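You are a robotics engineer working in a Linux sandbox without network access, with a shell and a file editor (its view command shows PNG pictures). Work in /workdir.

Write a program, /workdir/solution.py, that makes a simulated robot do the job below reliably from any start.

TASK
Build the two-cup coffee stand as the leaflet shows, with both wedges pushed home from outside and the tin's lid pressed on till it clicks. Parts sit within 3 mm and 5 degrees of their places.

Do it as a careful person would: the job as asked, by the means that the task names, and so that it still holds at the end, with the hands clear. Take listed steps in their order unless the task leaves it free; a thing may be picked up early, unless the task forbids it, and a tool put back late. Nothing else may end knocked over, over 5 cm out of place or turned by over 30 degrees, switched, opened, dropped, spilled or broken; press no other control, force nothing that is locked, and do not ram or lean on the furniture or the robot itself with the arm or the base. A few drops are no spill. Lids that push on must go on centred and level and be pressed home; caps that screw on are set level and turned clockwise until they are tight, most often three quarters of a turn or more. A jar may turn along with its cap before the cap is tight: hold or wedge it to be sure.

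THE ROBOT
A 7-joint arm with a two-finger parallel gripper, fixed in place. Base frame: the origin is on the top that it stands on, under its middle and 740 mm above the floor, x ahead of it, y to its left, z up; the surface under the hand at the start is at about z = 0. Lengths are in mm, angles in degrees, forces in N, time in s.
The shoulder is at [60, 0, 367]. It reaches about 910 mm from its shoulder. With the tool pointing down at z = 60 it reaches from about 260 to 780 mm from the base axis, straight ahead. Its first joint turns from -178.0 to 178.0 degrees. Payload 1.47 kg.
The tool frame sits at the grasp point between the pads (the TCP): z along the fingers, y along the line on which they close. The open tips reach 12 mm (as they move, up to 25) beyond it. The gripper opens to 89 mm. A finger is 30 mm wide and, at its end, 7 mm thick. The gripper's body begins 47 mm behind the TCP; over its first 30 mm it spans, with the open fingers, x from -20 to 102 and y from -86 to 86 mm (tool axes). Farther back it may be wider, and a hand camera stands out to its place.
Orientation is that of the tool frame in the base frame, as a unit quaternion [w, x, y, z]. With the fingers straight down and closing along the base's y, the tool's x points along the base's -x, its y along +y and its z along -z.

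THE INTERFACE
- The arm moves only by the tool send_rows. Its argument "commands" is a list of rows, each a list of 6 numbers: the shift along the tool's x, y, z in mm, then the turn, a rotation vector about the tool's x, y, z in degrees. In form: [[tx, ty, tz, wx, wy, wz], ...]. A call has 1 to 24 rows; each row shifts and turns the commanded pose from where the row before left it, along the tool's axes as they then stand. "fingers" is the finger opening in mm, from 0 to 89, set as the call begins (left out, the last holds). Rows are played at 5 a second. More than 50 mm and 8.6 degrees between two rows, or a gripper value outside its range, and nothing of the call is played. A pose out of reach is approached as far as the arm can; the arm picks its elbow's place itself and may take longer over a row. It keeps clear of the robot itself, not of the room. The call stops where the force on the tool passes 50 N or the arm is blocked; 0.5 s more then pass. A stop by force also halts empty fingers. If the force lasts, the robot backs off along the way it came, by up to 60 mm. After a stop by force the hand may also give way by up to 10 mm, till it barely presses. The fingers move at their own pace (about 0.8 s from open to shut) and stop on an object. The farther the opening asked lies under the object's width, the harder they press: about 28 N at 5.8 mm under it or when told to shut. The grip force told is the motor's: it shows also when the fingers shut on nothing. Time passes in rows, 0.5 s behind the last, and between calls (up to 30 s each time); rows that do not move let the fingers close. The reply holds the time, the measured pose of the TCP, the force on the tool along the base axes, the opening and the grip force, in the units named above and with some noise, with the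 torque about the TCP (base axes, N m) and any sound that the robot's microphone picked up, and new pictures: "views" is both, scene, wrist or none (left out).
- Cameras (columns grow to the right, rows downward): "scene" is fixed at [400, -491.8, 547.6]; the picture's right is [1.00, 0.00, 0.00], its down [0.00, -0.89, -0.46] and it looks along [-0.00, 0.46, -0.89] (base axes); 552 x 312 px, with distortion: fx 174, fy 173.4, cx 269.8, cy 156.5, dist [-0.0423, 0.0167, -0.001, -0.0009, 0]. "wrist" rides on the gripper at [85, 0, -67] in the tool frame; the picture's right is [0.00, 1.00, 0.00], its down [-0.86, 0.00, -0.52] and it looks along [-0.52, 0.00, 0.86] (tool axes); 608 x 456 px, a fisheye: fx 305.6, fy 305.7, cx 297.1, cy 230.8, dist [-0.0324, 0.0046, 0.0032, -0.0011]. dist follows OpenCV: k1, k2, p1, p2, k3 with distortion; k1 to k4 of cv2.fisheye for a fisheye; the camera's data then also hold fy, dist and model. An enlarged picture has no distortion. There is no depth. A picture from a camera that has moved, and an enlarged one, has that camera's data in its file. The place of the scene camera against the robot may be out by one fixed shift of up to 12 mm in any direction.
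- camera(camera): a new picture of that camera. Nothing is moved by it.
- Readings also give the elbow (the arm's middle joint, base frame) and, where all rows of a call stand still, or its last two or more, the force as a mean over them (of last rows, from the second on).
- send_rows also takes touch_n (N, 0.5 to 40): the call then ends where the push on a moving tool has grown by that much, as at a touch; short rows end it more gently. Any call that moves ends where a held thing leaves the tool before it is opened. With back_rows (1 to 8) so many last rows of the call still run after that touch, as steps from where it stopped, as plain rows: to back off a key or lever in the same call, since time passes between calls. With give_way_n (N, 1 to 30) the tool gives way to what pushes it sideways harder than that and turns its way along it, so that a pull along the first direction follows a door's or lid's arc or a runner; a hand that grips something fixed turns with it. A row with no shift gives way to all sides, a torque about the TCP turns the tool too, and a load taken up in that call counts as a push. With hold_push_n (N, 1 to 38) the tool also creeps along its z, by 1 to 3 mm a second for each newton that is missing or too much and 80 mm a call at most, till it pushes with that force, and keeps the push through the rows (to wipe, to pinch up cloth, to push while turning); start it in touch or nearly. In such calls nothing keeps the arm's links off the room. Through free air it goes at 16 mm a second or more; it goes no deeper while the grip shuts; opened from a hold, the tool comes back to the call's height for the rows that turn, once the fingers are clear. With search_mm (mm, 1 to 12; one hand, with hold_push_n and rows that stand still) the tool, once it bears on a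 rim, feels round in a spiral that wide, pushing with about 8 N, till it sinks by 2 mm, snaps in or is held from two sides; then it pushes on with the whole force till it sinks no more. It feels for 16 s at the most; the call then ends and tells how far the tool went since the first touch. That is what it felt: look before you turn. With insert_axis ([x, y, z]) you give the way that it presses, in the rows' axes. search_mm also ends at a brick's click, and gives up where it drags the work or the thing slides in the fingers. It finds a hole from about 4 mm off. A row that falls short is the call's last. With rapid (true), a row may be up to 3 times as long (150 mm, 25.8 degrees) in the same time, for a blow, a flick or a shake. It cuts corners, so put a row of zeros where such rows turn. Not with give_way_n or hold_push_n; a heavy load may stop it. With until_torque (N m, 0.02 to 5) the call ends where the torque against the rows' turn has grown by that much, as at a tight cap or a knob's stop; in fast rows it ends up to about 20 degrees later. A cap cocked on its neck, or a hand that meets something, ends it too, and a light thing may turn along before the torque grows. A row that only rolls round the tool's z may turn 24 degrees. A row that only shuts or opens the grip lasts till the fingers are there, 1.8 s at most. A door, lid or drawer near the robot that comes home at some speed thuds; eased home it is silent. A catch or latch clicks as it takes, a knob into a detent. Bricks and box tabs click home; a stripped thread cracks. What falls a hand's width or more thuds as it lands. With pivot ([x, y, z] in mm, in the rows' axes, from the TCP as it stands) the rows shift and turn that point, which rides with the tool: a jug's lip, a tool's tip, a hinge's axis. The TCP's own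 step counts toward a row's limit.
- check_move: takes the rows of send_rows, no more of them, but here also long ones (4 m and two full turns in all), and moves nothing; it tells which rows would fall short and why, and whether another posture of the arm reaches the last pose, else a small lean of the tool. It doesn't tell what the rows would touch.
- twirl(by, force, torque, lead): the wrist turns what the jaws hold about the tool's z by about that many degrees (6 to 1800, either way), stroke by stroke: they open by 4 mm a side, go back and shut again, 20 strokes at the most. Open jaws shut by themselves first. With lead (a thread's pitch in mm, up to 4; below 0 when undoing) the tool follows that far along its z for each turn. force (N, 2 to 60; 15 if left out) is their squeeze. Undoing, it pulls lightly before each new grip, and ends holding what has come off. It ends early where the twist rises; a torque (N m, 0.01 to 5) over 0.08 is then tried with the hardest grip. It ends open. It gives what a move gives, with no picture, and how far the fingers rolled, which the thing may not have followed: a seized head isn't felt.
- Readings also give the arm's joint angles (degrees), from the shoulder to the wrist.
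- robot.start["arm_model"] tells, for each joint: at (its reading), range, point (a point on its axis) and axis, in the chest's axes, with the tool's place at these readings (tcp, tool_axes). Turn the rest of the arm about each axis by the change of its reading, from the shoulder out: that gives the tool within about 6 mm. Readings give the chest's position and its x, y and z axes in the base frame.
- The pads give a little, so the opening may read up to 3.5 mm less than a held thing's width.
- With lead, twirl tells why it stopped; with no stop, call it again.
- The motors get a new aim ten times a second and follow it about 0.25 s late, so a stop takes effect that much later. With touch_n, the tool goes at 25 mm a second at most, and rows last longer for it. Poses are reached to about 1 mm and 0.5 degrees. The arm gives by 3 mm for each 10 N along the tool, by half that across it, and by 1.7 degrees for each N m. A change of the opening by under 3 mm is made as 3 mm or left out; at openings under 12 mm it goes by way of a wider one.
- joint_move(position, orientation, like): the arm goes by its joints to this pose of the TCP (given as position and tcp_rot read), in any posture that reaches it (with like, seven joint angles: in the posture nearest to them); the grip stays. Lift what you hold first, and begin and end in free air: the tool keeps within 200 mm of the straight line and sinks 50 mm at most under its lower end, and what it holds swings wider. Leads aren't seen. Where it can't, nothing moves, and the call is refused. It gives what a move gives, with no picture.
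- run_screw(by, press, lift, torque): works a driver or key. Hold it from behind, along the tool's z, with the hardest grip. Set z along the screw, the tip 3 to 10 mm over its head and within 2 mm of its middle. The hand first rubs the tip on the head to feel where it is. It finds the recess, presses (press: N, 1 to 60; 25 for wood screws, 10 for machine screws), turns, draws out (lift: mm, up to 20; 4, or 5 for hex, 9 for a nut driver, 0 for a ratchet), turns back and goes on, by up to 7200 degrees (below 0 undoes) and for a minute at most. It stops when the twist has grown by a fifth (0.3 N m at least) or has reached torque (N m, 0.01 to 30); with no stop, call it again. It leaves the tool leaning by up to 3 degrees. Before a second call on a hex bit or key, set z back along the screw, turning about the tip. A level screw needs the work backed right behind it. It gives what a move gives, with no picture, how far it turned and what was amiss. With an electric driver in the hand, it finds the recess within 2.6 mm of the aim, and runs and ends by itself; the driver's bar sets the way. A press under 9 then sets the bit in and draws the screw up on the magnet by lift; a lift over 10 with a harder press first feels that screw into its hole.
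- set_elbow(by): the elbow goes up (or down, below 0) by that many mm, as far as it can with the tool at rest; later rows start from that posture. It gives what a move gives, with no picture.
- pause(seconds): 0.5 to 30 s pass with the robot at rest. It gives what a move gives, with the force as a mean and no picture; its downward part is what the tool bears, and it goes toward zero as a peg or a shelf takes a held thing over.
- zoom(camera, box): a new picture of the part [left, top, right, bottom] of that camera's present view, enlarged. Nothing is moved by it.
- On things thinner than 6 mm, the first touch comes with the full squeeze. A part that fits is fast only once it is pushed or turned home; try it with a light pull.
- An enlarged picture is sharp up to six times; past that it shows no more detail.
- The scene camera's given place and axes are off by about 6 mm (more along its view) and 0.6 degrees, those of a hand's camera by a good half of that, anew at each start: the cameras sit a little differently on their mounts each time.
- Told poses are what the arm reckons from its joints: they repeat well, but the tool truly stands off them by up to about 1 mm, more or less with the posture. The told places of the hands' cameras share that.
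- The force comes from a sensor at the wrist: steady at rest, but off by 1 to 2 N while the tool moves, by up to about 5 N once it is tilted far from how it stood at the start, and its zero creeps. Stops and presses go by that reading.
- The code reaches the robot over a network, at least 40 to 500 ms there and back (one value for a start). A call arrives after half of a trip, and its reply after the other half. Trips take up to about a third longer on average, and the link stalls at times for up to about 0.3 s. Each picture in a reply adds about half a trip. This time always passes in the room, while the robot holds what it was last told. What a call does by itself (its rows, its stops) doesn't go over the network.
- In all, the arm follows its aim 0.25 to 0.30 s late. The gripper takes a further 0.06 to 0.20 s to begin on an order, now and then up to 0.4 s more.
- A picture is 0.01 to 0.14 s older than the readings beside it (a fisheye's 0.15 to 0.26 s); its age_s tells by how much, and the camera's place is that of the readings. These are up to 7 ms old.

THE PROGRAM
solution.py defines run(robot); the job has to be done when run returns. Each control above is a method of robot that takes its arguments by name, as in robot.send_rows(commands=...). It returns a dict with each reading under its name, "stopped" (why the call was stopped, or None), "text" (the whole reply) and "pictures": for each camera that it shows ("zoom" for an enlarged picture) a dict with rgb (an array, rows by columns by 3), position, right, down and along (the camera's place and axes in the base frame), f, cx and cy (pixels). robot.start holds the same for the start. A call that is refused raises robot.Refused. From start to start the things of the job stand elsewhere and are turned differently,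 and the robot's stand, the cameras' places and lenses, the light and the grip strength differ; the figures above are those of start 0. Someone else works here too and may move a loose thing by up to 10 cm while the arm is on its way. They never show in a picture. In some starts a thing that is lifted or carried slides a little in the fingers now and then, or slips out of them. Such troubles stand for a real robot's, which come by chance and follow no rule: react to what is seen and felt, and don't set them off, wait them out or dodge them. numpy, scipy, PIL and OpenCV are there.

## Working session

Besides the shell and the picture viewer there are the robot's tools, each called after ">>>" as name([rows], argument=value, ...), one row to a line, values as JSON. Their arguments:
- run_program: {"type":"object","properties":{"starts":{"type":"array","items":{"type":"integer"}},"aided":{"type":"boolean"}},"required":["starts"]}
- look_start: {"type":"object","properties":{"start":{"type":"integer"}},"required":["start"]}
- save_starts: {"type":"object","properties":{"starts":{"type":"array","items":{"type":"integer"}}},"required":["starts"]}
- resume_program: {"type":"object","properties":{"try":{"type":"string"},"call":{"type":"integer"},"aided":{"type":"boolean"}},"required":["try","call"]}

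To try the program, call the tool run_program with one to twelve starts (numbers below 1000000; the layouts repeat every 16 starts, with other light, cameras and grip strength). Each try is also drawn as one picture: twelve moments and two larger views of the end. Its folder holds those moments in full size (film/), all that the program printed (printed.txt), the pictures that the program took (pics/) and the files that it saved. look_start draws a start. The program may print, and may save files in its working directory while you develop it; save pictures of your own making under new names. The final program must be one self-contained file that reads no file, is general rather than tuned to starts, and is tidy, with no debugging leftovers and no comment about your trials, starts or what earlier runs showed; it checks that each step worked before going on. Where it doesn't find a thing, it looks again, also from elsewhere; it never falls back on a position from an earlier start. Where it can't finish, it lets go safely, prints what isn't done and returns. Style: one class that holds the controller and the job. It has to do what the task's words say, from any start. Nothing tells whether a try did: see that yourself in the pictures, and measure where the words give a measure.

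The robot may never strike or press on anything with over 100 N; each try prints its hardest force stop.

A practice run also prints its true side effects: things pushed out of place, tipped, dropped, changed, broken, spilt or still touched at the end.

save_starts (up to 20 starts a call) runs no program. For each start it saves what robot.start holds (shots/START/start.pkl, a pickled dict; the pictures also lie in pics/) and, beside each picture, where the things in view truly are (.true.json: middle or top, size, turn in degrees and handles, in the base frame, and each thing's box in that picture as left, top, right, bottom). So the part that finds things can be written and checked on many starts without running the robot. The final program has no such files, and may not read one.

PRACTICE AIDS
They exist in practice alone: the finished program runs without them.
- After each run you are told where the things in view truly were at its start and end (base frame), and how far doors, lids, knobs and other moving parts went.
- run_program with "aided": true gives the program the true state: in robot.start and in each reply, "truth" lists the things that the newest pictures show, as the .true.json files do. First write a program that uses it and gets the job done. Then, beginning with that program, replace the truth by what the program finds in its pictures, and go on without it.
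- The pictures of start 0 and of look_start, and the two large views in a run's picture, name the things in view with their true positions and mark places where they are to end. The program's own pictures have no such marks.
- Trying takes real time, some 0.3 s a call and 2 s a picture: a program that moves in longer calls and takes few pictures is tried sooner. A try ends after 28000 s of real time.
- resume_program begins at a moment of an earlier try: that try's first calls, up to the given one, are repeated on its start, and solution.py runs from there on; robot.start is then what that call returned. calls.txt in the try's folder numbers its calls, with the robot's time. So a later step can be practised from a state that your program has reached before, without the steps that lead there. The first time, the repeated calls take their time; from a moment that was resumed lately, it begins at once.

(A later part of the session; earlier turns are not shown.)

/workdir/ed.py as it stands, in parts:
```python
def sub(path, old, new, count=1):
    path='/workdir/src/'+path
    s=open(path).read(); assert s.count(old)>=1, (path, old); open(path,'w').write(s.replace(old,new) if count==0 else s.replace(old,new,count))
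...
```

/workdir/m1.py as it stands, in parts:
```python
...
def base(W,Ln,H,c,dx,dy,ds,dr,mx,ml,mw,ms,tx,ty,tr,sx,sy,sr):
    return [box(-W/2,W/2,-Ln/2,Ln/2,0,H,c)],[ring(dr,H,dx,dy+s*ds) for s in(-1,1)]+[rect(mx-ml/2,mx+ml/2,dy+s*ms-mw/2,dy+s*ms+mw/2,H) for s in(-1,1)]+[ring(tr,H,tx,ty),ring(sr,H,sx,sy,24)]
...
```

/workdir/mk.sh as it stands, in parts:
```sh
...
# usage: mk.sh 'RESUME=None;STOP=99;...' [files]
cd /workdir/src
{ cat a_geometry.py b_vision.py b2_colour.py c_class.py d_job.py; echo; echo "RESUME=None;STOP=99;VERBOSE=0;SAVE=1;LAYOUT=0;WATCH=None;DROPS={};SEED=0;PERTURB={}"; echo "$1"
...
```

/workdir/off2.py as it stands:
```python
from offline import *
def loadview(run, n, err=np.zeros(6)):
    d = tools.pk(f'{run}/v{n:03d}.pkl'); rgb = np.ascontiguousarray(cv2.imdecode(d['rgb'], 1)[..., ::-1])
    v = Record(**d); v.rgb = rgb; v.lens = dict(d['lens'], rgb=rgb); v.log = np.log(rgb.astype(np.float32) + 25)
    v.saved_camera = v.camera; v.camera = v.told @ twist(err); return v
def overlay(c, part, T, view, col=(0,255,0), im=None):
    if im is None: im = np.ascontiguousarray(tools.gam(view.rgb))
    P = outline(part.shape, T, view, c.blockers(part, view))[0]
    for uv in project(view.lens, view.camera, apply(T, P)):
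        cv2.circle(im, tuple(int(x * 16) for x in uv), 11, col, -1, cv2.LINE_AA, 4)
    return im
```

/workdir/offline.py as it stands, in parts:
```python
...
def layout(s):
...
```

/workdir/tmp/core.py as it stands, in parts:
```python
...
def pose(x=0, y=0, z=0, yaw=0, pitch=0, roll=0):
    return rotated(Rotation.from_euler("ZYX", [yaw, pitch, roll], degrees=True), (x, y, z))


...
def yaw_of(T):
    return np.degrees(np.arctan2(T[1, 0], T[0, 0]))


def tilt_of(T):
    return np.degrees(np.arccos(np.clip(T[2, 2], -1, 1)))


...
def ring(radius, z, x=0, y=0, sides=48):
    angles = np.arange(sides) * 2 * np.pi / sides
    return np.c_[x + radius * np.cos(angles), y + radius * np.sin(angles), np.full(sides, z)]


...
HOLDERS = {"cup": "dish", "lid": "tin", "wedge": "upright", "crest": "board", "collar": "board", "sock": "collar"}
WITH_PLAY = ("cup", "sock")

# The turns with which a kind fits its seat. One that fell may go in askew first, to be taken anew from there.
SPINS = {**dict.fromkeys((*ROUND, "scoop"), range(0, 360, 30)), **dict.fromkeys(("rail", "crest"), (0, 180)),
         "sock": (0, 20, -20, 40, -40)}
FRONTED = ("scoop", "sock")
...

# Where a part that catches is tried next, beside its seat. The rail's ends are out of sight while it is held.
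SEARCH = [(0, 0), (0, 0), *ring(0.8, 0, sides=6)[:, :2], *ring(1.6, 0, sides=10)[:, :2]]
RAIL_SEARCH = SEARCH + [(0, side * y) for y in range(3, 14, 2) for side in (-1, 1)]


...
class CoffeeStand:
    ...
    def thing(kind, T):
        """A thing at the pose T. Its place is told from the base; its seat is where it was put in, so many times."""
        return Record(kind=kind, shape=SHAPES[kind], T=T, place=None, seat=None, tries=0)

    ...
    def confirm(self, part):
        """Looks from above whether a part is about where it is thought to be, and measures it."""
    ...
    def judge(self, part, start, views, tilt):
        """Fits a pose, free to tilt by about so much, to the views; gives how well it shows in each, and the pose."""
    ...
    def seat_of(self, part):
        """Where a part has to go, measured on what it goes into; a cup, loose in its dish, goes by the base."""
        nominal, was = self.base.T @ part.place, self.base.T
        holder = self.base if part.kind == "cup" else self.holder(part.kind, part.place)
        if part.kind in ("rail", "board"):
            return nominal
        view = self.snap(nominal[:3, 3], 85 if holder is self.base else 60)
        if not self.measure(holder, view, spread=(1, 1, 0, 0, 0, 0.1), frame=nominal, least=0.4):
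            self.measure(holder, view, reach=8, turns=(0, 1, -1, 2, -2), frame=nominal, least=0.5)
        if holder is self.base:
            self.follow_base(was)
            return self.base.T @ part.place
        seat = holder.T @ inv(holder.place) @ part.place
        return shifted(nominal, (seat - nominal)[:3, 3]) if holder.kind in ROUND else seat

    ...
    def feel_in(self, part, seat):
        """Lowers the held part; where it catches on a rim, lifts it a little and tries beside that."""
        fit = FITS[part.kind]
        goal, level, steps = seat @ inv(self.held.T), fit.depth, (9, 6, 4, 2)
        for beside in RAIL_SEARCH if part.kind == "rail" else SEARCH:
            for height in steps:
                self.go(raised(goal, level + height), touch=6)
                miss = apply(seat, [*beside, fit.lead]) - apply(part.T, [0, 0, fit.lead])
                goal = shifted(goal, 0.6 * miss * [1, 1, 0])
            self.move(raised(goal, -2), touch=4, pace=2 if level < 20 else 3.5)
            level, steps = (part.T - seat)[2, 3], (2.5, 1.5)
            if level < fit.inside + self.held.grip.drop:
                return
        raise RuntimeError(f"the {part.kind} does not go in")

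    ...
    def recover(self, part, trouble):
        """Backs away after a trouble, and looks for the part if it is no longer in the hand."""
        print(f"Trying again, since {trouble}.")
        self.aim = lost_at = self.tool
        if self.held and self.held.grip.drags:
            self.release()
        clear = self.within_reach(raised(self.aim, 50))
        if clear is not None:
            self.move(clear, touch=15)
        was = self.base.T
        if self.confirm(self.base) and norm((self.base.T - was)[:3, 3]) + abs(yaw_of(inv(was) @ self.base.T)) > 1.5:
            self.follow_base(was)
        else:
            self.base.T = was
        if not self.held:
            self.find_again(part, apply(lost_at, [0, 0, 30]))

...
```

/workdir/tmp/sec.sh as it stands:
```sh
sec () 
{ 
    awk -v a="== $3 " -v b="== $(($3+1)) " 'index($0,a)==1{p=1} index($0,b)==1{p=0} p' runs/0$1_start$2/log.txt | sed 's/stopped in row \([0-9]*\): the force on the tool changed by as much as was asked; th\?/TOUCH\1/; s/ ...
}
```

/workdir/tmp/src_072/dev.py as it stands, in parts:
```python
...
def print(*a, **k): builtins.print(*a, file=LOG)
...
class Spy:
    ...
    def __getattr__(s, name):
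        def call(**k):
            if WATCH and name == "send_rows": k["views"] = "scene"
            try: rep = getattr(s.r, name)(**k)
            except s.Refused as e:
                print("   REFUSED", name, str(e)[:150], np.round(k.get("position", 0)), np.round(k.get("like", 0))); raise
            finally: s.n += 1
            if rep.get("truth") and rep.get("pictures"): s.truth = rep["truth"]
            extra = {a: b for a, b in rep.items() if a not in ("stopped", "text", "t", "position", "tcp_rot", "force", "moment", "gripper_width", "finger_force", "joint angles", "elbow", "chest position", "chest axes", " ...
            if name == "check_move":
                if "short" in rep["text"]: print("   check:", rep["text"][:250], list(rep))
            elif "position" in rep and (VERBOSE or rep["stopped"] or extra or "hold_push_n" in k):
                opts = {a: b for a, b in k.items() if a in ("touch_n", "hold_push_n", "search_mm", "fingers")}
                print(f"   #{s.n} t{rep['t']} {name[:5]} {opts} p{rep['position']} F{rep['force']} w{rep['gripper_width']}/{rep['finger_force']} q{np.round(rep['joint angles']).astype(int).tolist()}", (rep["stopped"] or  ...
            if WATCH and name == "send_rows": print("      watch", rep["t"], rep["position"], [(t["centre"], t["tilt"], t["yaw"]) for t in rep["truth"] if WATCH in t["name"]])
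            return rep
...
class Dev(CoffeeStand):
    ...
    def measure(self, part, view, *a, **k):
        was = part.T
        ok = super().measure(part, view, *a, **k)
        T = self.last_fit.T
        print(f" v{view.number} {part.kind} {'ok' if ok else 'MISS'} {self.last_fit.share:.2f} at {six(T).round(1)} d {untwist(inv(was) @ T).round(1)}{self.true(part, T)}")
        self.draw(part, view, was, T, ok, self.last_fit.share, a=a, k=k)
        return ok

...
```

```bash
cd /workdir; cat > tmp/e1.py <<'EOF'
import sys; sys.path.insert(0,'/workdir')
from ed import *
sub(D,'''        if part.kind in ("rail", "board"):
            return nominal
''','''        if part.kind in BLIND:
            return nominal
''')
sub(D,'''if not self.measure(holder, view, spread=(1, 1, 0, 0, 0, 0.1), frame=nominal, least=0.4):''',
      '''if not self.measure(holder, view, reach=5, spread=(1, 1, 0, 0, 0, 0.1), frame=nominal, least=0.4):''')
sub(D,'''for beside in RAIL_SEARCH if part.kind == "rail" else SEARCH:''','''for beside in SEARCH + WIDER_SEARCH.get(part.kind, []):''')
sub(D,'''        """Backs away after a trouble, and looks for the part if it is no longer in the hand."""
''','''        """Backs away after a trouble, and looks for the part if it is no longer in the hand.

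        The base is seen from afar here, so a small shift counts only where no closer look will follow.
        """
''')
sub(D,'''        was = self.base.T
        if self.confirm(self.base) and norm((self.base.T - was)[:3, 3]) + abs(yaw_of(inv(was) @ self.base.T)) > 1.5:
''','''        was, least = self.base.T, 1.5 if self.held and part.kind in BLIND else 4.5
        if self.confirm(self.base) and norm((self.base.T - was)[:3, 3]) + abs(yaw_of(inv(was) @ self.base.T)) > least:
''')
sub(A,'''WITH_PLAY = ("cup", "sock")
''','''WITH_PLAY = ("cup", "sock")

# The kinds whose seats cannot be seen while they are held.
BLIND = ("rail", "board")
''')
sub(A,'''# Where a part that catches is tried next, beside its seat. The rail's ends are out of sight while it is held.
SEARCH = [(0, 0), (0, 0), *ring(0.8, 0, sides=6)[:, :2], *ring(1.6, 0, sides=10)[:, :2]]
RAIL_SEARCH = SEARCH + [(0, side * y) for y in range(3, 14, 2) for side in (-1, 1)]
''','''# Where a part that catches is tried next, beside its seat; farther off for those whose ends are hard to measure.
SEARCH = [(0, 0), (0, 0), *ring(0.8, 0, sides=6)[:, :2], *ring(1.6, 0, sides=10)[:, :2]]
WIDER_SEARCH = {"rail": [(0, side * y) for y in range(3, 14, 2) for side in (-1, 1)],
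                "board": [*ring(3, 0, sides=12)[:, :2]],
                "scoop": [*ring(3, 0, sides=12)[:, :2], *ring(4.6, 0, sides=16)[:, :2]]}
''')
try: sub('dev.py','"truth", "mean force",','"truth", "mean force", "stops so far",')
except BaseException as e: print(e)
EOF
python tmp/e1.py; grep -n "stops so far" src/dev.py | cut -c1-50; ./mk.sh 'SAVE=1'; awk 'length>120' src/[a-d]*_*.py | head
```

```text
27:            extra = {a: b for a, b in rep.items
        self.things += [self.thing("parts rack", pose(375, 95 + L, 12)), self.thing("sock rack", pose(460, -585 + L, 110))]
                top = max([120] + [highest(t.shape, t.T) for t in self.others(part) if norm(apply(t.T, t.shape.middle)[:2] - goal[:2, 3]) < t.shape.radius + 110])
            DROPS = {str(rng.choice(k.split("|"))): (rng.uniform(0.1, 0.6) * (rng.random() < 0.6), rng.uniform(5, 40)) for k in DROPS}; print("DROPS", DROPS)
                    if kind not in ("scoop", "crest", "sock", "lid", "rail", "cup", "wedge", "collar"): self.withdraw(); raise
    for variant in ["old", "gentle", "cage", "old", "gentle", "cage", "gentle-", "gentle+", "old+", "cage", "old-", "gentle"]:
            best = max(d.spots(d.table, np.array([250, -450.]), 300)[::3], key=lambda s: d.room(SHAPES["dish"], pose(*s), d.others(part), 90))
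            d.note(robot.joint_move(position=T[:3, 3].tolist(), orientation=[w, x, y, zz], like=q.tolist())); return True, q
            print(z, b, "last ok", *(last or ()), "| refused" if ok is False else "| end", r, "" if q is None else d.forward(q)[1][3])
```

>>> run_program(starts=[53,88], aided=true)

```text
start 53: the program ran to its end; ended at 1309 s after 929 calls; force stops 0; side effects: none; picture: runs/075_start53/film.png
truly, at the start (base frame, mm): drip dish middle [314.0, -381.0, 8.0], turned -102.0 degrees; enamel cup middle [172.0, -382.0, 29.0], turned -75.0 degrees; stand upright middle [440.0, 295.0, 116.0], turned -90.0 degrees; locking wedge middle [181.0, -31.0, 12.0], turned -86.0 degrees; brass collar middle [229.0, -626.0, 11.0], turned -103.0 degrees; flannel coffee sock middle [433.0, -442.0, 72.0], turned -90.0 degrees; drip dish middle [279.0, -478.0, 8.0], turned -88.0 degrees; enamel cup middle [129.0, -475.0, 29.0], turned -102.0 degrees; stand upright middle [440.0, 230.0, 116.0], turned -90.0 degrees; locking wedge middle [219.0, -174.0, 12.0], turned 89.0 degrees; brass collar middle [330.0, -613.0, 11.0], turned -111.0 degrees; flannel coffee sock middle [433.0, -528.0, 72.0], turned -90.0 degrees; name rail middle [375.0, 195.0, 36.0], turned -90.0 degrees; stand top board middle [217.0, 198.0, 7.0], turned -115.0 degrees; painted crest middle [445.0, 155.0, 42.0], turned -90.0 degrees; wooden coffee scoop middle [448.0, 83.0, 62.0], turned -90.0 degrees
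truly, at the end (base frame, mm): enamel cup middle [285.0, -70.0, 57.0], turned -91.0 degrees; stand upright middle [337.0, -15.0, 120.0], turned -90.0 degrees; locking wedge middle [328.0, -214.0, 215.0], turned 90.0 degrees; brass collar middle [298.0, -160.0, 200.0], turned -79.0 degrees; flannel coffee sock middle [272.0, -69.0, 173.0], turned -90.0 degrees; drip dish middle [298.0, -160.0, 32.0], turned -61.0 degrees; enamel cup middle [285.0, -160.0, 57.0], turned -91.0 degrees; stand upright middle [337.0, -215.0, 120.0], turned -90.0 degrees; locking wedge middle [328.0, -16.0, 215.0], turned -90.0 degrees; brass collar middle [298.0, -70.0, 200.0], turned -51.0 degrees; flannel coffee sock middle [271.0, -160.0, 173.0], turned -89.0 degrees; name rail middle [353.0, -115.0, 164.0], turned -90.0 degrees; stand top board middle [313.0, -115.0, 195.0], turned -90.0 degrees; painted crest middle [351.0, -116.0, 220.0], turned -90.0 degrees; wooden coffee scoop middle [358.0, -276.0, 66.0], turned -90.0 degrees; small coffee tin middle [292.0, -276.0, 51.0], turned -69.0 degrees
trouble 572 the board slipped out of the fingers

start 88: the program ran to its end; ended at 2265 s after 1240 calls; force stops 0; side effects: none; picture: runs/075_start88/film.png
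truly, at the start (base frame, mm): drip dish middle [291.0, -500.0, 8.0], turned -86.0 degrees; enamel cup middle [141.0, -500.0, 29.0], turned -102.0 degrees; stand upright middle [440.0, 195.0, 116.0], turned -90.0 degrees; locking wedge middle [189.0, -60.0, 12.0], turned -67.0 degrees; brass collar middle [203.0, -713.0, 11.0], turned -114.0 degrees; flannel coffee sock middle [433.0, -542.0, 72.0], turned -90.0 degrees; drip dish middle [317.0, -592.0, 8.0], turned -86.0 degrees; enamel cup middle [127.0, -603.0, 29.0], turned -98.0 degrees; stand upright middle [440.0, 130.0, 116.0], turned -90.0 degrees; locking wedge middle [192.0, -181.0, 12.0], turned 76.0 degrees; brass collar middle [323.0, -685.0, 11.0], turned -112.0 degrees; flannel coffee sock middle [433.0, -628.0, 72.0], turned -90.0 degrees; name rail middle [375.0, 95.0, 36.0], turned -90.0 degrees; stand top board middle [255.0, 139.0, 7.0], turned -100.0 degrees; painted crest middle [445.0, 55.0, 42.0], turned -90.0 degrees; wooden coffee scoop middle [448.0, -17.0, 62.0], turned -90.0 degrees
truly, at the end (base frame, mm): drip dish middle [297.0, -169.0, 32.0], turned -56.0 degrees; enamel cup middle [287.0, -166.0, 57.0], turned -87.0 degrees; stand upright middle [118.0, -400.0, 9.0], turned 115.0 degrees; locking wedge middle [317.0, -562.0, 12.0], turned -6.0 degrees; brass collar middle [203.0, -713.0, 11.0], turned -114.0 degrees; flannel coffee sock middle [433.0, -542.0, 72.0], turned -90.0 degrees; drip dish middle [297.0, -261.0, 32.0], turned -80.0 degrees; enamel cup middle [197.0, -596.0, 38.0], turned -89.0 degrees; stand upright middle [337.0, -315.0, 120.0], turned -89.0 degrees; locking wedge middle [238.0, -500.0, 12.0], turned 76.0 degrees; brass collar middle [323.0, -685.0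, 11.0], turned -112.0 degrees; flannel coffee sock middle [433.0, -628.0, 72.0], turned -90.0 degrees; name rail middle [375.0, 95.0, 36.0], turned -90.0 degrees; stand top board middle [255.0, 139.0, 7.0], turned -100.0 degrees; painted crest middle [445.0, 55.0, 42.0], turned -90.0 degrees; wooden coffee scoop middle [357.0, -376.0, 66.0], turned -90.0 degrees
trouble 371 the cup does not go in
trouble 436 the cup does not go in
trouble 478 the cup does not go home
trouble 520 the cup does not go home
trouble 547 the cup does not go home
gave up cup the cup does not go home
trouble 772 a move ended early: out of reach
trouble 845 the upright does not go in
trouble 918 the upright does not go in
trouble 929 the upright slipped out of the fingers
trouble 1156 the upright does not go in
gave up upright the upright does not go in
FAILED at 9 1240 RuntimeError('the upright does not go in')
```

```bash
cd /workdir; source tmp/sec.sh; sec 75 88 3 40 150; sec 75 88 4 75 150
```

```text
== 3 cup: call 187 t 312.8 cpu 58
 v46 dish ok 0.96 at [ 297. -173.4 24.8 30.3 0.1 0. ] d [-0.8 -1.4 -0. -0. 0. 0.2] TRUE[-0. 2.4 -0.3] y t0/0
 grip cup #0 lean 0 yaw -11 spin 0 room 14.0
 v47 cup ok 0.74 at [ 151.3 -503.5 0. -10.9 -0. 0. ] d [ 0.2 0.9 0. -0. -0. 0. ] TRUE[-0. 1.5 -0. ] y-1 t0/0
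 v48 cup ok 0.77 at [ 151.8 -503.1 0. -11.5 -0. -0. ] d [ 0.4 0.4 0. -0. 0. -0.5] TRUE[-0.5 1. -0. ] y-1 t0/0
 v49 held cup 0.55 0.72 at [ 298.9 -170. 84.9 -0. -2.2 -0. ] d [-0.7 -0.4 -0. 0. -0. 2.4] TRUE[-1.4 -0. 0.5] y0 t0/2
 v50 base ok 0.77 at [ 315.9 -250.1 27.8 0.2 -0. 0. ] d [ 0.1 0.2 0. -0. -0. 0. ]
 #212 t351.4 {'touch_n': 4} p[297.3, -170.5, 81.0] F[0.3, -0.2, 0.3] w56.0/27.9 TOUCH9 
 v51 base ok 0.80 at [ 315.8 -249.9 27.8 0.3 -0. 0. ] d [-0.1 0.2 0. -0. -0. 0.1]
 before press [-0.17 -0.38 3.19 -0.23 0.07 0.12]
 #216 t355.7 {'touch_n': 4} p[297.2, -170.6, 81.2] F[0.3, -0.2, 0.1] w56.0/27.0 TOUCH4 
 after press [ 0.04 -0.48 1.49 -0.23 -0.05 0.12]
 v53 base ok 0.89 at [ 315.2 -250.9 27.8 0.3 -0. 0. ] d [-0.6 -1. 0. -0. -0. 0. ]
 v52 cup ok 0.88 at [ 295.6 -170.8 28.5 -0. -0.4 0.1] d [-1.2 0.2 0.9 0.1 -0.4 -0.3] TRUE[ 0.1 0.8 -0.4] y-1 t0/0
 SEATED cup [-1.2 0.2 0.9 0.1 -0.4 -0.3] nominal [-1.25 0.24 0.89] []
== 4 cup: call 224 t 365.3 cpu 61
 v54 dish ok 0.95 at [ 297.6 -263.4 24.9 0.3 0.1 0. ] d [-0.3 -0.8 -0. 0. -0. -0. ] TRUE[-0.6 2.4 -0.4] y t0/0
 grip cup #0 lean 0 yaw -7 spin 0 room 25.0
 v55 cup ok 0.71 at [ 137.9 -605.5 0. -7.5 -0. -0. ] d [-0.2 1.2 -0. -0. -0. -0.7] TRUE[-0.5 1.1 -0. ] y-1 t0/0
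 v56 cup MISS 0.00 at [ 137.9 -605.5 0. -7.5 -0. -0. ] d [-0. -0. -0. 0. 0. -0.] TRUE[ 93.5 -20.8 -0. ] y-1 t0/0
FIND AGAIN cup [ 137.88 -605.51 0. -7.49 -0. -0. ] near [ 127.52 -604.15 29. ]
 make_out v[57, 58] cup at [ 128. -604. 29.] 1 -> 0.00 [ 137.9 -605.5 0. -7.5 -0. -0. ] TRUE[ 93.5 -20.9 -0. ] y-1 t0/0 cpu 0
 make_out v[60, 61] cup at [ 232. -631. 22.] 1152 -> 0.76 [ 231.8 -627.9 57.9 -9. -0.1 179.5] TRUE[-0.5 1.5 0.1] y1 t0/180 cpu 21
FOUND [ 231.78 -627.94 57.92 -9.01 -0.1 179.55]
 v62 collar ok 0.96 at [ 203.8 -715. 0. 1.1 -0. -0. ] d [-0.7 -0.3 0. -0. -0. -0. ] TRUE[-0.8 2. 0.5] y t0/0
 v63 wedge ok 0.99 at [ 235.9 -511.8 0. 76.1 -0. -0. ] d [-2. 1.3 0. -0. -0. 0. ] TRUE[-0.3 1.8 0.1] y0 t0/0
 grip cup #1 lean -12 yaw 171 spin None room 11.5
 v64 cup ok 0.78 at [ 232.1 -627.7 57.9 -0.5 -0.1 179.5] d [ 0.3 -0.3 -0. 0. 0.1 -8.5] TRUE[-0.7 2.8 0.1] y-8 t0/180
 v65 cup ok 0.68 at [ 232.1 -627.9 57.9 -0.5 -0.1 179.5] d [-0. 0.2 0. -0. -0. 0. ] TRUE[-0.7 3. 0.1] y-7 t0/180
 spot [ 210.33 -600.25 54.89 -1.33 59.9 179.1 ] 0.3
 v66 held cup 0.64 0.74 at [ 270.3 -585.7 111.8 -1.4 60.1 178.9] d [ 0.7 -1.3 0.1 -0. -0. 0.2] TRUE[-2. 1.6 -0.4] y-4 t60/120
FIND AGAIN cup [ 209.99 -600.04 54.89 -1.33 59.9 179.1 ] near [ 179.66 -599.79 49.39]
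 make_out v[68, 69] cup at [ 199. -599. 22.] 1152 -> 0.61 [ 165.1 -600.8 27.8 -88.3 -32.7 -90.6] TRUE[ 0.2 -4.7 16.1] y89 t90/90 cpu 39
 make_out v[71, 72] cup at [ 194. -598. 22.] 1152 -> 0.59 [ 165.4 -601. 27.1 -89.5 -39.6 -88.4] TRUE[-0.3 -3.8 17. ] y91 t90/89 cpu 38
 make_out v[73, 74] cup at [ 180. -600. 22.] 1152 -> 0.62 [ 222.9 -598.6 24.3 82.5 85.6 -98.7] TRUE[0.2 3.9 3.7] y-81 t90/91 cpu 40
FOUND [ 222.87 -598.58 24.27 82.46 85.58 -98.68]
 grip cup #12 lean -62 yaw 173 spin 0 room 25.0
 v75 cup ok 0.45 at [ 225.6 -596.4 24.3 82.6 85.6 -98.7] d [ 0.2 -2.2 -2.7 -0.2 -0. -0. ] TRUE[-2.5 1.8 3.7] y-82 t90/91
 v76 cup ok 0.45 at [ 225.8 -596.1 24.3 82.5 85.6 -98.7] d [ 0. -0.2 -0.3 0.1 0. 0. ] TRUE[-2.7 1.5 3.7] y-81 t90/91
 REFUSED joint_move it found no way there; nothing moved [ 292. -261. 207.] [-56. -17. -0. 162. 53. 30. 78.]
 v77 held cup 0.30 0.68 at [ 292.8 -261.2 86.5 0.6 -0.2 0. ] d [ 3. -4.1 -0. -0. -0. 0.4] TRUE[ 1.7 -2.7 -0.5] y-167 t179/0
 v78 base ok 0.66 at [ 313.5 -250. 27.8 0.3 -0. 0. ] d [-1.7 0.9 -0. -0. 0. 0. ]
 #320 t633.9 {'touch_n': 4} p[294.8, -260.5, 83.2] F[0.0, 0.1, 0.5] w54.9/27.7 TOUCH7 
 #323 t637.5 {'touch_n': 4} p[294.8, -260.1, 83.2] F[0.2, 0.6, -0.1] w54.9/27.6 TOUCH3 
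 #326 t641.3 {'touch_n': 4} p[295.6, -259.8, 83.0] F[0.3, -0.3, 0.0] w54.9/27.1 TOUCH3 
 #329 t644.9 {'touch_n': 4} p[295.1, -259.2, 83.0] F[0.3, 0.3, -0.1] w54.9/27.9 TOUCH3 
 #332 t648.5 {'touch_n': 4} p[294.8, -259.2, 82.9] F[0.0, 0.3, 0.1] w54.9/27.9 TOUCH3 
 #335 t652.1 {'touch_n': 4} p[294.9, -258.9, 83.1] F[0.2, 0.2, 0.0] w54.9/28.0 TOUCH3 
 #338 t655.7 {'touch_n': 4} p[295.0, -260.5, 82.6] F[-0.1, 0.4, 0.1] w54.9/27.7 TOUCH3 
 #341 t659.3 {'touch_n': 4} p[295.1, -260.9, 82.5] F[-0.1, 0.2, 0.0] w54.9/27.1 TOUCH3 
 #344 t663.0 {'touch_n': 4} p[296.7, -260.8, 82.4] F[-0.3, 0.1, -0.2] w54.9/27.2 TOUCH3 
 #347 t666.6 {'touch_n': 4} p[296.5, -259.3, 82.1] F[0.4, -0.3, -0.2] w54.9/27.6 TOUCH3 
 #350 t670.3 {'touch_n': 4} p[296.2, -258.6, 82.2] F[0.0, 0.1, 0.0] w54.9/27.2 TOUCH4 
 #353 t673.9 {'touch_n': 4} p[294.8, -258.5, 82.2] F[0.2, -0.2, 0.3] w54.9/27.5 TOUCH3 
 #356 t677.5 {'touch_n': 4} p[294.8, -258.5, 82.1] F[0.3, 0.2, 0.0] w54.9/27.8 TOUCH3 
 #359 t681.1 {'touch_n': 4} p[293.3, -259.6, 82.3] F[0.5, 0.4, 0.2] w54.9/27.4 TOUCH3 
 #362 t684.8 {'touch_n': 4} p[294.5, -261.4, 82.2] F[0.3, -0.4, -0.1] w54.9/28.2 TOUCH4 
 #365 t688.4 {'touch_n': 4} p[294.7, -261.2, 82.3] F[0.3, -0.1, 0.1] w54.9/27.5 TOUCH3 
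 #368 t692.0 {'touch_n': 4} p[295.2, -262.1, 82.2] F[0.4, -0.1, 0.0] w54.9/27.4 TOUCH3 
 #371 t695.6 {'touch_n': 4} p[295.9, -261.4, 82.1] F[0.2, 0.3, -0.1] w54.9/27.1 TOUCH3 
TROUBLE 371 695.6 the cup does not go in
 v79 base ok 0.95 at [ 314.8 -252.9 27.8 0.1 -0. 0. ] d [ 1.3 -3. 0. -0. 0. -0.3]
 v80 held cup 0.66 0.69 at [ 295.7 -259.7 83.8 0.5 -0.1 0.1] d [ 0.2 0.6 0. -0. -0. 0.2] TRUE[ 1.7 -2.2 0.2] y-166 t179/0
 v81 base ok 0.68 at [ 313.6 -250.2 27.8 0.4 -0. 0. ] d [ 0.1 -0.2 -0. -0. -0. 0. ]
 #385 t718.2 {'touch_n': 4} p[295.2, -260.5, 83.8] F[0.4, 0.2, 0.3] w54.9/27.2 TOUCH7 
 #388 t721.8 {'touch_n': 4} p[295.5, -260.9, 83.8] F[0.1, 0.4, 0.3] w54.9/27.4 TOUCH3 
 #391 t725.3 {'touch_n': 4} p[295.1, -260.5, 83.9] F[0.2, -0.3, 0.1] w54.9/27.7 TOUCH3 
 #394 t728.9 {'touch_n': 4} p[295.2, -260.4, 83.8] F[0.0, 0.4, 0.3] w54.9/27.0 TOUCH3 
 #397 t732.5 {'touch_n': 4} p[295.3, -260.6, 83.9] F[0.4, 0.2, -0.1] w54.9/27.1 TOUCH3 
 #400 t736.1 {'touch_n': 4} p[294.3, -259.3, 83.7] F[0.0, 0.1, 0.2] w54.9/27.1 TOUCH3 
 #403 t739.7 {'touch_n': 4} p[294.9, -260.8, 83.8] F[0.4, 0.1, 0.0] w54.9/27.3 TOUCH3 
 #406 t743.3 {'touch_n': 4} p[295.4, -261.4, 83.4] F[0.0, 0.1, -0.4] w54.9/27.4 TOUCH3 
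 #409 t746.9 {'touch_n': 4} p[296.3, -260.7, 83.2] F[0.4, -0.1, -0.2] w54.9/27.4 TOUCH3 
 #412 t750.6 {'touch_n': 4} p[296.5, -260.0, 83.4] F[0.2, -0.1, -0.1] w54.9/27.4 TOUCH3 
 #415 t754.2 {'touch_n': 4} p[295.7, -259.0, 83.2] F[0.0, 0.2, -0.1] w54.9/27.3 TOUCH3 
 #418 t757.8 {'touch_n': 4} p[294.5, -259.0, 83.2] F[0.1, 0.4, 0.0] w54.9/27.3 TOUCH3 
 #421 t761.4 {'touch_n': 4} p[294.6, -259.4, 83.3] F[-0.1, 0.1, 0.0] w54.9/27.7 TOUCH3 
 #424 t765.0 {'touch_n': 4} p[293.5, -259.9, 83.4] F[0.3, -0.1, -0.2] w54.9/27.4 TOUCH3 
 #427 t768.6 {'touch_n': 4} p[294.2, -261.1, 83.2] F[0.4, 0.4, -0.3] w54.9/26.9 TOUCH3 
 #430 t772.3 {'touch_n': 4} p[294.4, -262.0, 83.1] F[0.1, 0.0, 0.5] w54.9/27.1 TOUCH3 
 #433 t775.9 {'touch_n': 4} p[295.4, -262.9, 83.0] F[0.2, 0.3, -0.7] w54.9/27.3 TOUCH3 
 #436 t779.5 {'touch_n': 4} p[296.5, -261.8, 82.7] F[0.3, 0.3, -0.4] w54.9/27.3 TOUCH3 
TROUBLE 436 779.5 the cup does not go in
 v82 base ok 0.95 at [ 314.9 -252.7 27.8 0.1 -0. -0. ] d [ 1.3 -2.5 -0. -0. 0. -0.3]
 v83 held cup 0.42 0.66 at [ 294.2 -260.4 83.9 0.5 1.5 -0. ] d [ 0.5 -0.1 -0. 0. -0. -1.5] TRUE[ 1.5 -2.5 -0.1] y-165 t179/1
 v84 base ok 0.67 at [ 313.3 -250.2 27.8 0.4 -0. 0. ] d [-0.3 0. -0. -0. -0. 0. ]
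 #450 t802.8 {'touch_n': 4} p[295.0, -260.5, 83.5] F[-0.1, 0.4, 0.7] w54.9/27.1 TOUCH7 
 #453 t806.4 {'touch_n': 4} p[294.9, -260.9, 83.6] F[0.2, 0.7, 0.1] w54.9/27.6 TOUCH3 
 #456 t810.0 {'touch_n': 4} p[295.3, -261.0, 83.1] F[-0.3, 0.4, -0.3] w54.9/27.5 TOUCH3 
 #459 t813.7 {'touch_n': 4} p[295.2, -259.9, 83.0] F[0.1, 0.4, 0.4] w54.9/26.7 TOUCH3 
```

```bash
cd /workdir; ls runs/075_start88 | grep -E '^f0(6[0-9]|7[0-7]).*jpg' | tr '\n' ' '; python sheet.py 075:88 60-61,64-66,68-69,73-77 4 0.6; grep -n "def mouth_is_red" -A16 src/*.py | cut -d- -f3- ; grep -n "def rests" -A28 src/*.py | cut -d- -f3-; grep -n "def outline" -A32 src/b_vision.py | cut -d- -f2-
```

```text
f060cup.jpg f061cup.jpg f062collar.jpg f063wedge.jpg f064cup.jpg f065cup.jpg f066cup.jpg f068cup.jpg f069cup.jpg f071cup.jpg f072cup.jpg f073cup.jpg f074cup.jpg f075cup.jpg f076cup.jpg f077cup.jpg src/b2_colour.py:139:def mouth_is_red(T, views):
    """Whether a tin lies the other way round than at T. Its outline is the same, but only its bottom is red."""
    votes = 0
    for view, (z, side) in product(views, ((0, -1), (62, 1))):
        end = apply(T, ring(8, z))
        facing = side * unit(view.camera[:3, 3] - end.mean(0)) @ T[:3, 2]
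        red = sample(colour_maps(view.rgb)["red"], project(view.lens, view.camera, end[None])).mean()
        votes += max(0, facing - 0.05) * side * (red - 0.5)
    return votes > 0


def level_under(point, things):
    """The height of the table, or of the flat thing, that lies under a point."""
    tops = [(highest(thing.shape, thing.T), thing) for thing in things if thing.kind in FLAT]
    return max([0] + [top for top, thing in tops if top < point[2] + 1 and contains(thing, [*point[:2], top - 2])])


src/a_geometry.py:521:def rests(kind):
    """The attitudes in which a kind can lie on a level surface."""
    if kind == "board":
        return [pose()]
    shape, found = SHAPES[kind], []
    hull = ConvexHull(shape.corners).equations
    heights = -(hull[:, :3] @ shape.centre + hull[:, 3])
    for height, down in sorted(zip(heights, hull[:, :3]), key=lambda pair: pair[0]):
        foot = shape.centre + height * down
        if kind in ROUND:
            down = np.array([norm(down[:2]), 0, down[2]])
        if depth_outside(foot[None], hull)[0] < 0.2 and all(down @ other < 0.93 for other in found):
            found.append(down)
    return [grounded(shape, rotated(Rotation.align_vectors([[0, 0, -1]], [down])[0])) for down in found]
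31:def outline(shape, T, view, blockers):
    """The edge points of a shape that the view shows, and the directions across and along the edges."""
    eye = apply(inv(T), view.camera[:3, 3])
    sight = unit(eye - shape.points)
    facing, other = (sight * shape.face).sum(1), (sight * shape.other_face).sum(1)
    crease = (facing > 0) & (other > 0) & ((shape.face * shape.other_face).sum(1) < 0.6)
    across = np.cross(shape.along, sight)
    seen = np.flatnonzero(np.where(shape.rim, facing > 0.05, (facing * other < 0) | crease)
                          & (norm(across, axis=1) > 0.2) & (apply(T, shape.points)[:, 2] > -0.5)
                          & inside(view, project(view.lens, view.camera, apply(T, shape.points))))
    for planes in shape.planes:
        seen = seen[~hidden(shape.points[seen], eye, planes, -0.15)]
    for blocker, B, margin in blockers:
        points, eye = apply(inv(B) @ T, shape.points[seen]), apply(inv(B), view.camera[:3, 3])
        passing = norm(np.cross(unit(points - eye), blocker.middle - eye), axis=1)
        near = np.flatnonzero(passing < blocker.radius + margin)
        covered = np.zeros(len(seen), bool)
        for planes in blocker.planes if len(near) else ():
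            covered[near] |= hidden(points[near], eye, planes, margin)
        seen = seen[~covered]
    return shape.points[seen], unit(across[seen]), shape.along[seen]


def levers(points, across, frame):
    """How far each edge point goes across its edge, for a unit of each of a frame's six ways to move."""
    return np.hstack([across @ frame[:3, :3], np.radians(np.cross(points - frame[:3, 3], across)) @ frame[:3, :3]])


def edge_offsets(view, points, across, along, doubt):
    """How far across each edge point the likeliest edge of the picture lies, and how strong that is."""
    step = 0.1
    offsets = np.arange(-2.5 * doubt - 0.5, 2.5 * doubt + 0.51, step)
    lines = points[:, None] + offsets[:, None] * across[:, None]
```

View /workdir/tmp/a.png

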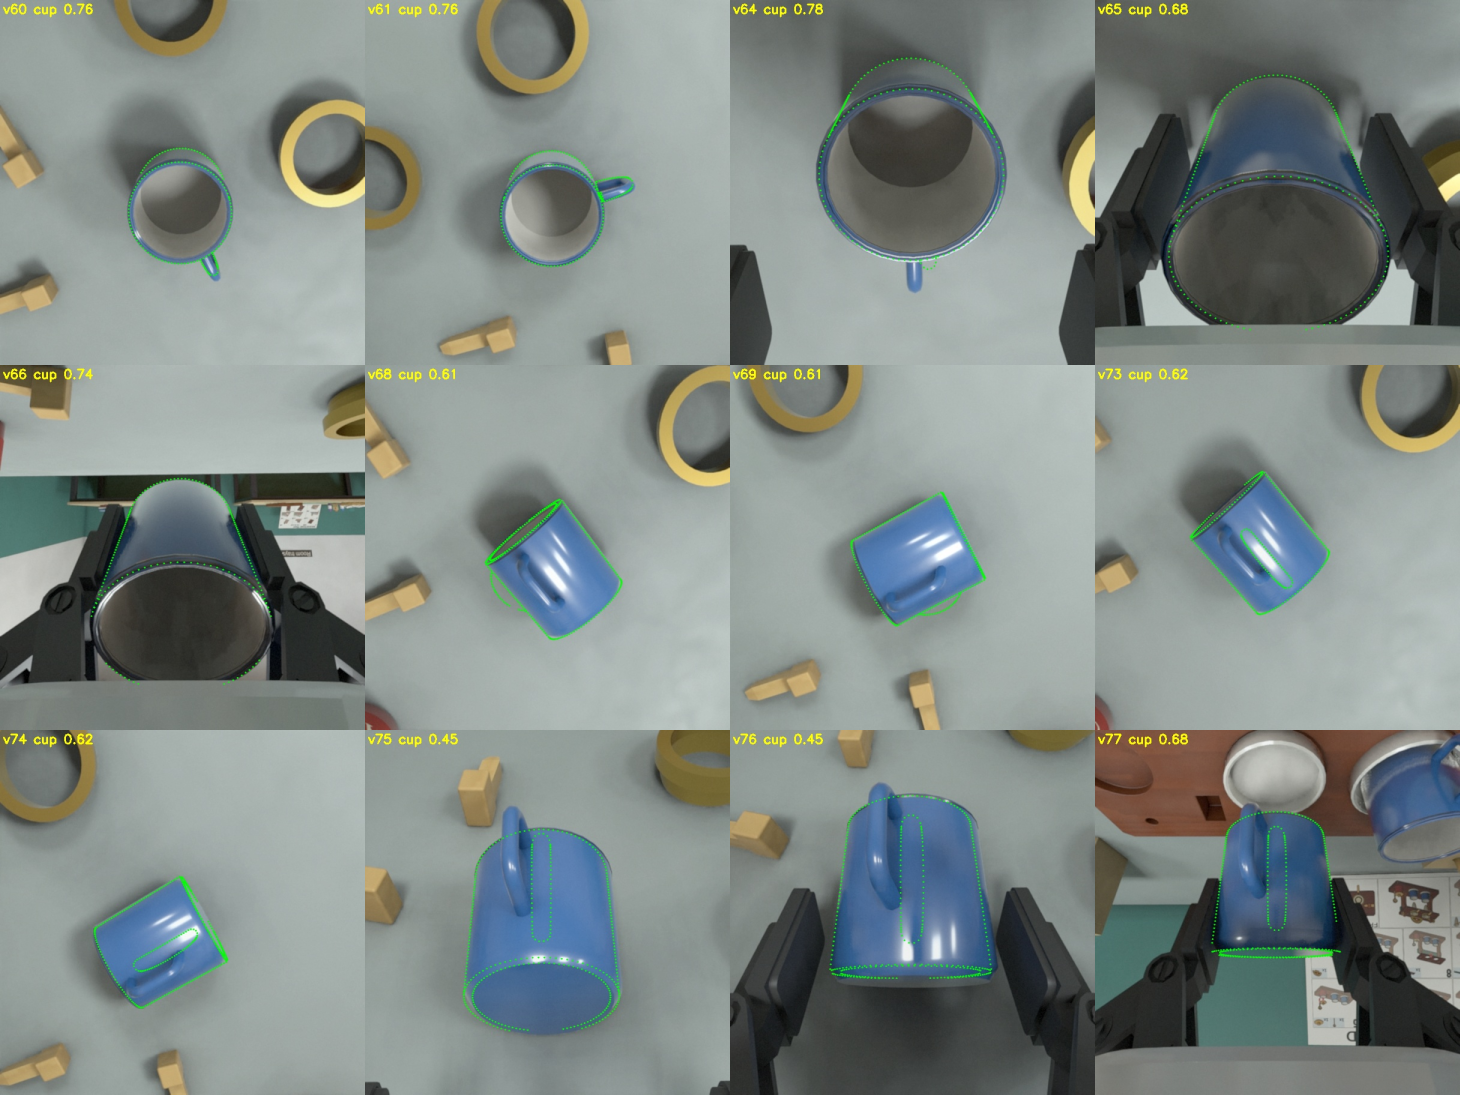

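```bash
cd /workdir; cat > tmp/flip_test.py <<'EOF'
import sys,re; sys.path.insert(0,'/workdir')
from off2 import *
c = layout(0)
H={'dish':15,'cup':58,'tin':62,'collar':21,'lid':28}
for f in sorted(glob.glob('runs/0[3-7]*/log.txt')):
    run=os.path.dirname(f); seen=set()
    for l in open(f):
        m=re.match(r' make_out v\[(\d+), (\d+)\] (\w+) at .*-> ([\d.]+) \[(.*?)\](?: TRUE\[(.*?)\] y\S* t(\d+)/(\d+))?',l)
        if not m or m[3] not in sys.argv[1:] or float(m[4])<0.5 or not os.path.exists(f'{run}/v{int(m[1]):03d}.pkl'): continue
        kind=m[3]; key=(kind,m[7],m[8], tuple(np.round(np.array(m[5].split(),float)[:2]/15)))
        if key in seen: continue
        seen.add(key)
        try: d=tools.pk(f'{run}/f{int(m[1]):03d}{kind}.pkl')
        except Exception: continue
        views=[loadview(run,int(m[i])) for i in (1,2)]
        for v in views: v.camera=v.saved_camera
        c.things=[c.thing(a,T) for a,T,p in views[0].things]; c.held=None; part=c.things[d['index']]
        T=d['T']; a=c.judge(part,T,views,1); b=c.judge(part,T@pose(z=H[kind],roll=180),views,1)
        print(run[5:],m[1],kind,'true tilt',m[7],'| as found %.2f t%3.0f | flipped %.2f t%3.0f'%(a[0],tilt_of(a[1]),b[0],tilt_of(b[1])))
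EOF
python tmp/flip_test.py dish cup collar 2>&1 | sort -k3,3 -s | cut -c1-150
```

```text
050_start30 165 collar true tilt None | as found 0.93 t  0 | flipped 0.31 t180
051_start49 172 collar true tilt None | as found 0.98 t  0 | flipped 0.38 t180
051_start49 249 collar true tilt None | as found 0.94 t 67 | flipped 0.28 t112
051_start51 172 collar true tilt None | as found 0.93 t148 | flipped 0.36 t 32
051_start51 182 collar true tilt None | as found 0.97 t  1 | flipped 0.32 t179
068_start72 135 collar true tilt None | as found 0.89 t179 | flipped 0.55 t  0
068_start72 141 collar true tilt None | as found 0.91 t  0 | flipped 0.32 t180
068_start75 152 collar true tilt None | as found 0.98 t  1 | flipped 0.38 t180
050_start27 61 cup true tilt None | as found 0.61 t 91 | flipped 0.61 t 90
050_start27 64 cup true tilt None | as found 0.60 t 90 | flipped 0.59 t 91
050_start27 72 cup true tilt None | as found 0.74 t  0 | flipped 0.71 t179
050_start29 53 cup true tilt None | as found 0.77 t 73 | flipped 0.69 t107
050_start31 53 cup true tilt None | as found 0.71 t  0 | flipped 0.70 t179
050_start40 51 cup true tilt None | as found 0.76 t179 | flipped 0.70 t  1
051_start50 61 cup true tilt None | as found 0.70 t 89 | flipped 0.59 t 91
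051_start50 72 cup true tilt None | as found 0.70 t  1 | flipped 0.63 t179
068_start71 58 cup true tilt None | as found 0.74 t  0 | flipped 0.70 t180
068_start72 52 cup true tilt None | as found 0.72 t  1 | flipped 0.64 t179
068_start73 52 cup true tilt None | as found 0.74 t179 | flipped 0.59 t  0
068_start73 62 cup true tilt None | as found 0.76 t  0 | flipped 0.77 t180
068_start73 119 cup true tilt None | as found 0.57 t  0 | flipped 0.70 t179
073_start88 59 cup true tilt None | as found 0.69 t 88 | flipped 0.59 t 91
073_start88 64 cup true tilt None | as found 0.64 t 91 | flipped 0.69 t 89
075_start88 60 cup true tilt None | as found 0.76 t180 | flipped 0.74 t  1
075_start88 68 cup true tilt None | as found 0.62 t 91 | flipped 0.57 t 89
075_start88 73 cup true tilt None | as found 0.67 t 90 | flipped 0.64 t 90
050_start20 33 dish true tilt None | as found 0.85 t  1 | flipped 0.59 t178
050_start27 34 dish true tilt None | as found 0.87 t  0 | flipped 0.53 t179
050_start29 38 dish true tilt None | as found 0.94 t  1 | flipped 0.63 t180
050_start30 34 dish true tilt None | as found 0.98 t  1 | flipped 0.73 t178
051_start50 36 dish true tilt None | as found 0.86 t  0 | flipped 0.55 t179
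051_start53 33 dish true tilt None | as found 0.58 t  1 | flipped 0.53 t179
```

```bash
cd /workdir; sed -n 1,50p src/b2_colour.py; sed -n 63,140p src/b_vision.py
```

```text
# ---------------------------------------------------------------- colours

def grid(xs, ys, z):
    return np.array([(x, y, z) for x in xs for y in ys], float)


def border(x0, x1, y0, y1, z):
    return np.vstack([grid(np.linspace(x0, x1, 2 + int(x1 - x0) // 10), (y0, y1), z),
                      grid((x0, x1), np.linspace(y0, y1, 2 + int(y1 - y0) // 10), z)])


def discs(radii, z, middles=((0, 0),)):
    return np.vstack([ring(radius, z, x, y, 24) for radius in radii for x, y in middles])


CELL = 2.5
CELLS = np.stack(np.meshgrid(np.arange(-150, 750, CELL), np.arange(-900, 700, CELL), indexing="ij"), -1)
RESTS_AT = {"base": BASE_TOP, "full parts rack": 12, "full sock rack": 110}
SOCK_HOLES = ((0, -43), (0, 43))
COLOURS = {"dish": "white", "cup": "blue", "tin": "red", "scoop": "yellow", "lid": "yellow", "upright": "orange",
           "rail": "green", "board": "red", "wedge": "yellow", "crest": "yellow", "collar": "yellow", "sock": "cream"}

# How a kind looks from above: a colour, how much it counts for or against the kind, and level points to test it at.
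LOOKS = {
    "base": [("red", 0.5, border(-63, 63, -160, 160, BASE_TOP)), ("red", 0.4, border(-30, 0, -120, 120, BASE_TOP)),
             ("red", -0.8, border(-72, 72, -170, 170, BASE_TOP)),
             ("dark", 0.2, grid((14, 22, 30), (-68, -62, 132, 138), BASE_TOP))],
    "board": [("red", 1, border(-53, 53, -125, 125, 14)), ("red", -0.7, border(-63, 63, -135, 135, 14)),
              ("red", -0.5, discs((10, 20), 14, ((-15.5, -45), (-15.5, 45))))],
    "dish": [("white", 1, discs((10, 20, 27), 8)), ("white", -1, discs((41,), 8))],
    "cup": [("blue", 0.7, discs((26.5,), 57)), ("blue", 0.4, grid((-35, -40, -45), (0,), 44)),
            ("blue", -0.6, discs((8, 16), 57)), ("blue", -0.3, grid((-39, -45), (-9, 9), 44))],
    "tin": [("red", 1, discs((25.5,), 61)), ("red", -1, discs((8, 16), 61)), ("red", -0.3, discs((34,), 61))],
    "lid": [("yellow", 1, discs((8, 16, 24), 10)), ("yellow", -1, discs((34,), 10))],
    "collar": [("yellow", 1, discs((26.5,), 21)), ("yellow", -1, discs((7, 14), 21)),
               ("yellow", -0.5, discs((36,), 21))],
    "wedge": [("yellow", 0.6, grid(range(2, 33, 5), (-2, 2), 8)), ("yellow", 0.4, grid((-12, -4), (-4, 4), 21)),
              ("yellow", -1.5, border(-24, 43, -15, 15, 10))],
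    "full parts rack": [("green", 0.6, grid((0,), range(-120, 121, 10), 55)),
                        ("green", -0.4, grid((-14, 14), range(-120, 121, 10), 55)),
                        ("green", -0.3, grid((0,), (-140, -134, 134, 140), 55)),
                        ("yellow", 0.3, grid((70,), range(-70, -9, 10), 55)),
                        ("yellow", 0.2, border(15, 95, -135, -5, 21))],
    "full sock rack": [("white", 0.6, discs((23,), 114, SOCK_HOLES)), ("white", -0.6, discs((8, 34), 114, SOCK_HOLES)),
                       ("yellow", 0.3, border(-30, 30, -95, 95, 110)),
                       ("yellow", 0.2, grid(range(-75, -44, 6), (-43, 43), 119))],
}

    lines = points[:, None] + offsets[:, None] * across[:, None]
    colours = np.mean([sample(view.log, project(view.lens, view.camera, lines + side * along[:, None]))
                       for side in (-0.5, 0, 0.5)], axis=0)
    blur = max(0.12, 0.7 * np.median(norm(points - view.camera[:3, 3], axis=1)) / view.lens["f"]) / step
    slope = gaussian_filter1d(colours, blur, axis=1, order=1) * blur * 2.5
    light = slope.mean(2)
    strength = np.sqrt(light ** 2 + 3 * ((slope - light[..., None]) ** 2).sum(2))
    middle = strength[:, 1:-1]
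    peak = (middle > strength[:, :-2]) & (middle >= strength[:, 2:]) & (middle > 0.025)
    score = peak * middle / (middle + 0.1) * np.exp(-0.5 * (offsets[1:-1] / doubt) ** 2)
    best = score.argmax(1) + 1
    before, top, after = (strength[np.arange(len(best)), best + i] for i in (-1, 0, 1))
    between_steps = np.clip(0.5 * (before - after) / (before - 2 * top + after - 1e-9), -0.5, 0.5)
    return offsets[best] + step * between_steps, top * peak.any(1)


def evenly(slopes):
    """Weights for edge points, so that the few which alone pin a way to move count for more."""
    leverage = (slopes @ inv(slopes.T @ slopes + 0.1 * np.eye(slopes.shape[1])) * slopes).sum(1)
    return 0.5 / len(slopes) + 0.5 * leverage / leverage.sum()


def edge_maps(view, pixel_size, colour=None):
    """For eight directions, how clear an edge runs across it near each pixel; and the maps' scale.

    With a colour, the edges that border on it count most.
    """
    scale = min(1.0, pixel_size / 0.5)
    image = cv2.GaussianBlur(cv2.resize(view.log, None, fx=scale, fy=scale, interpolation=cv2.INTER_AREA), (0, 0), 0.8)
    light = image.mean(2, keepdims=True)
    image = np.dstack([light, 1.7 * (image - light)])
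    dx, dy = cv2.Sobel(image, -1, 1, 0) / 3, cv2.Sobel(image, -1, 0, 1) / 3
    slopes = [norm(np.float32(np.cos(a)) * dx + np.float32(np.sin(a)) * dy, axis=2) for a in np.arange(8) * np.pi / 8]
    maps, weight = [], 1
    if colour:
        tint = cv2.resize(colour_maps(view.rgb)[colour], image.shape[1::-1], interpolation=cv2.INTER_AREA)
        weight = 0.3 + 0.7 * cv2.dilate(tint, np.ones((5, 5)))
    for i in range(8):
        strength = np.maximum(slopes[i] - slopes[(i + 4) % 8] - 0.015, 0)
        maps.append(cv2.GaussianBlur(cv2.dilate(weight * strength / (strength + 0.07), np.ones((3, 3))), (0, 0), 1))
    return np.array(maps), scale


def edge_scores(shape, T, view, blockers, maps, scale, frame, shifts):
    """How clearly the edge maps of a view show a shape, for each of its shifts in frame's xy plane."""
    points, across, _ = outline(shape, T, view, blockers)
    if len(points) < 25:
        return np.zeros(len(shifts))
    every = 1 + len(points) // 150
    points, across = apply(T, points[::every]), across[::every] @ T[:3, :3].T
    pixels = project(view.lens, view.camera, points)
    normal, by_x, by_y = (project(view.lens, view.camera, points + way) - pixels for way in (across, *frame[:3, :2].T))
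    direction = np.round(np.arctan2(normal[:, 1], normal[:, 0]) * 8 / np.pi).astype(int) % 8
    moved = (pixels + 0.5 + shifts[:, None, :1] * by_x + shifts[:, None, 1:] * by_y) * scale
    u, v = np.moveaxis(np.clip(moved, 0, np.array(maps.shape[:0:-1]) - 1).astype(int), -1, 0)
    return maps[direction, v, u] @ evenly(across @ frame[:3, :2])
```

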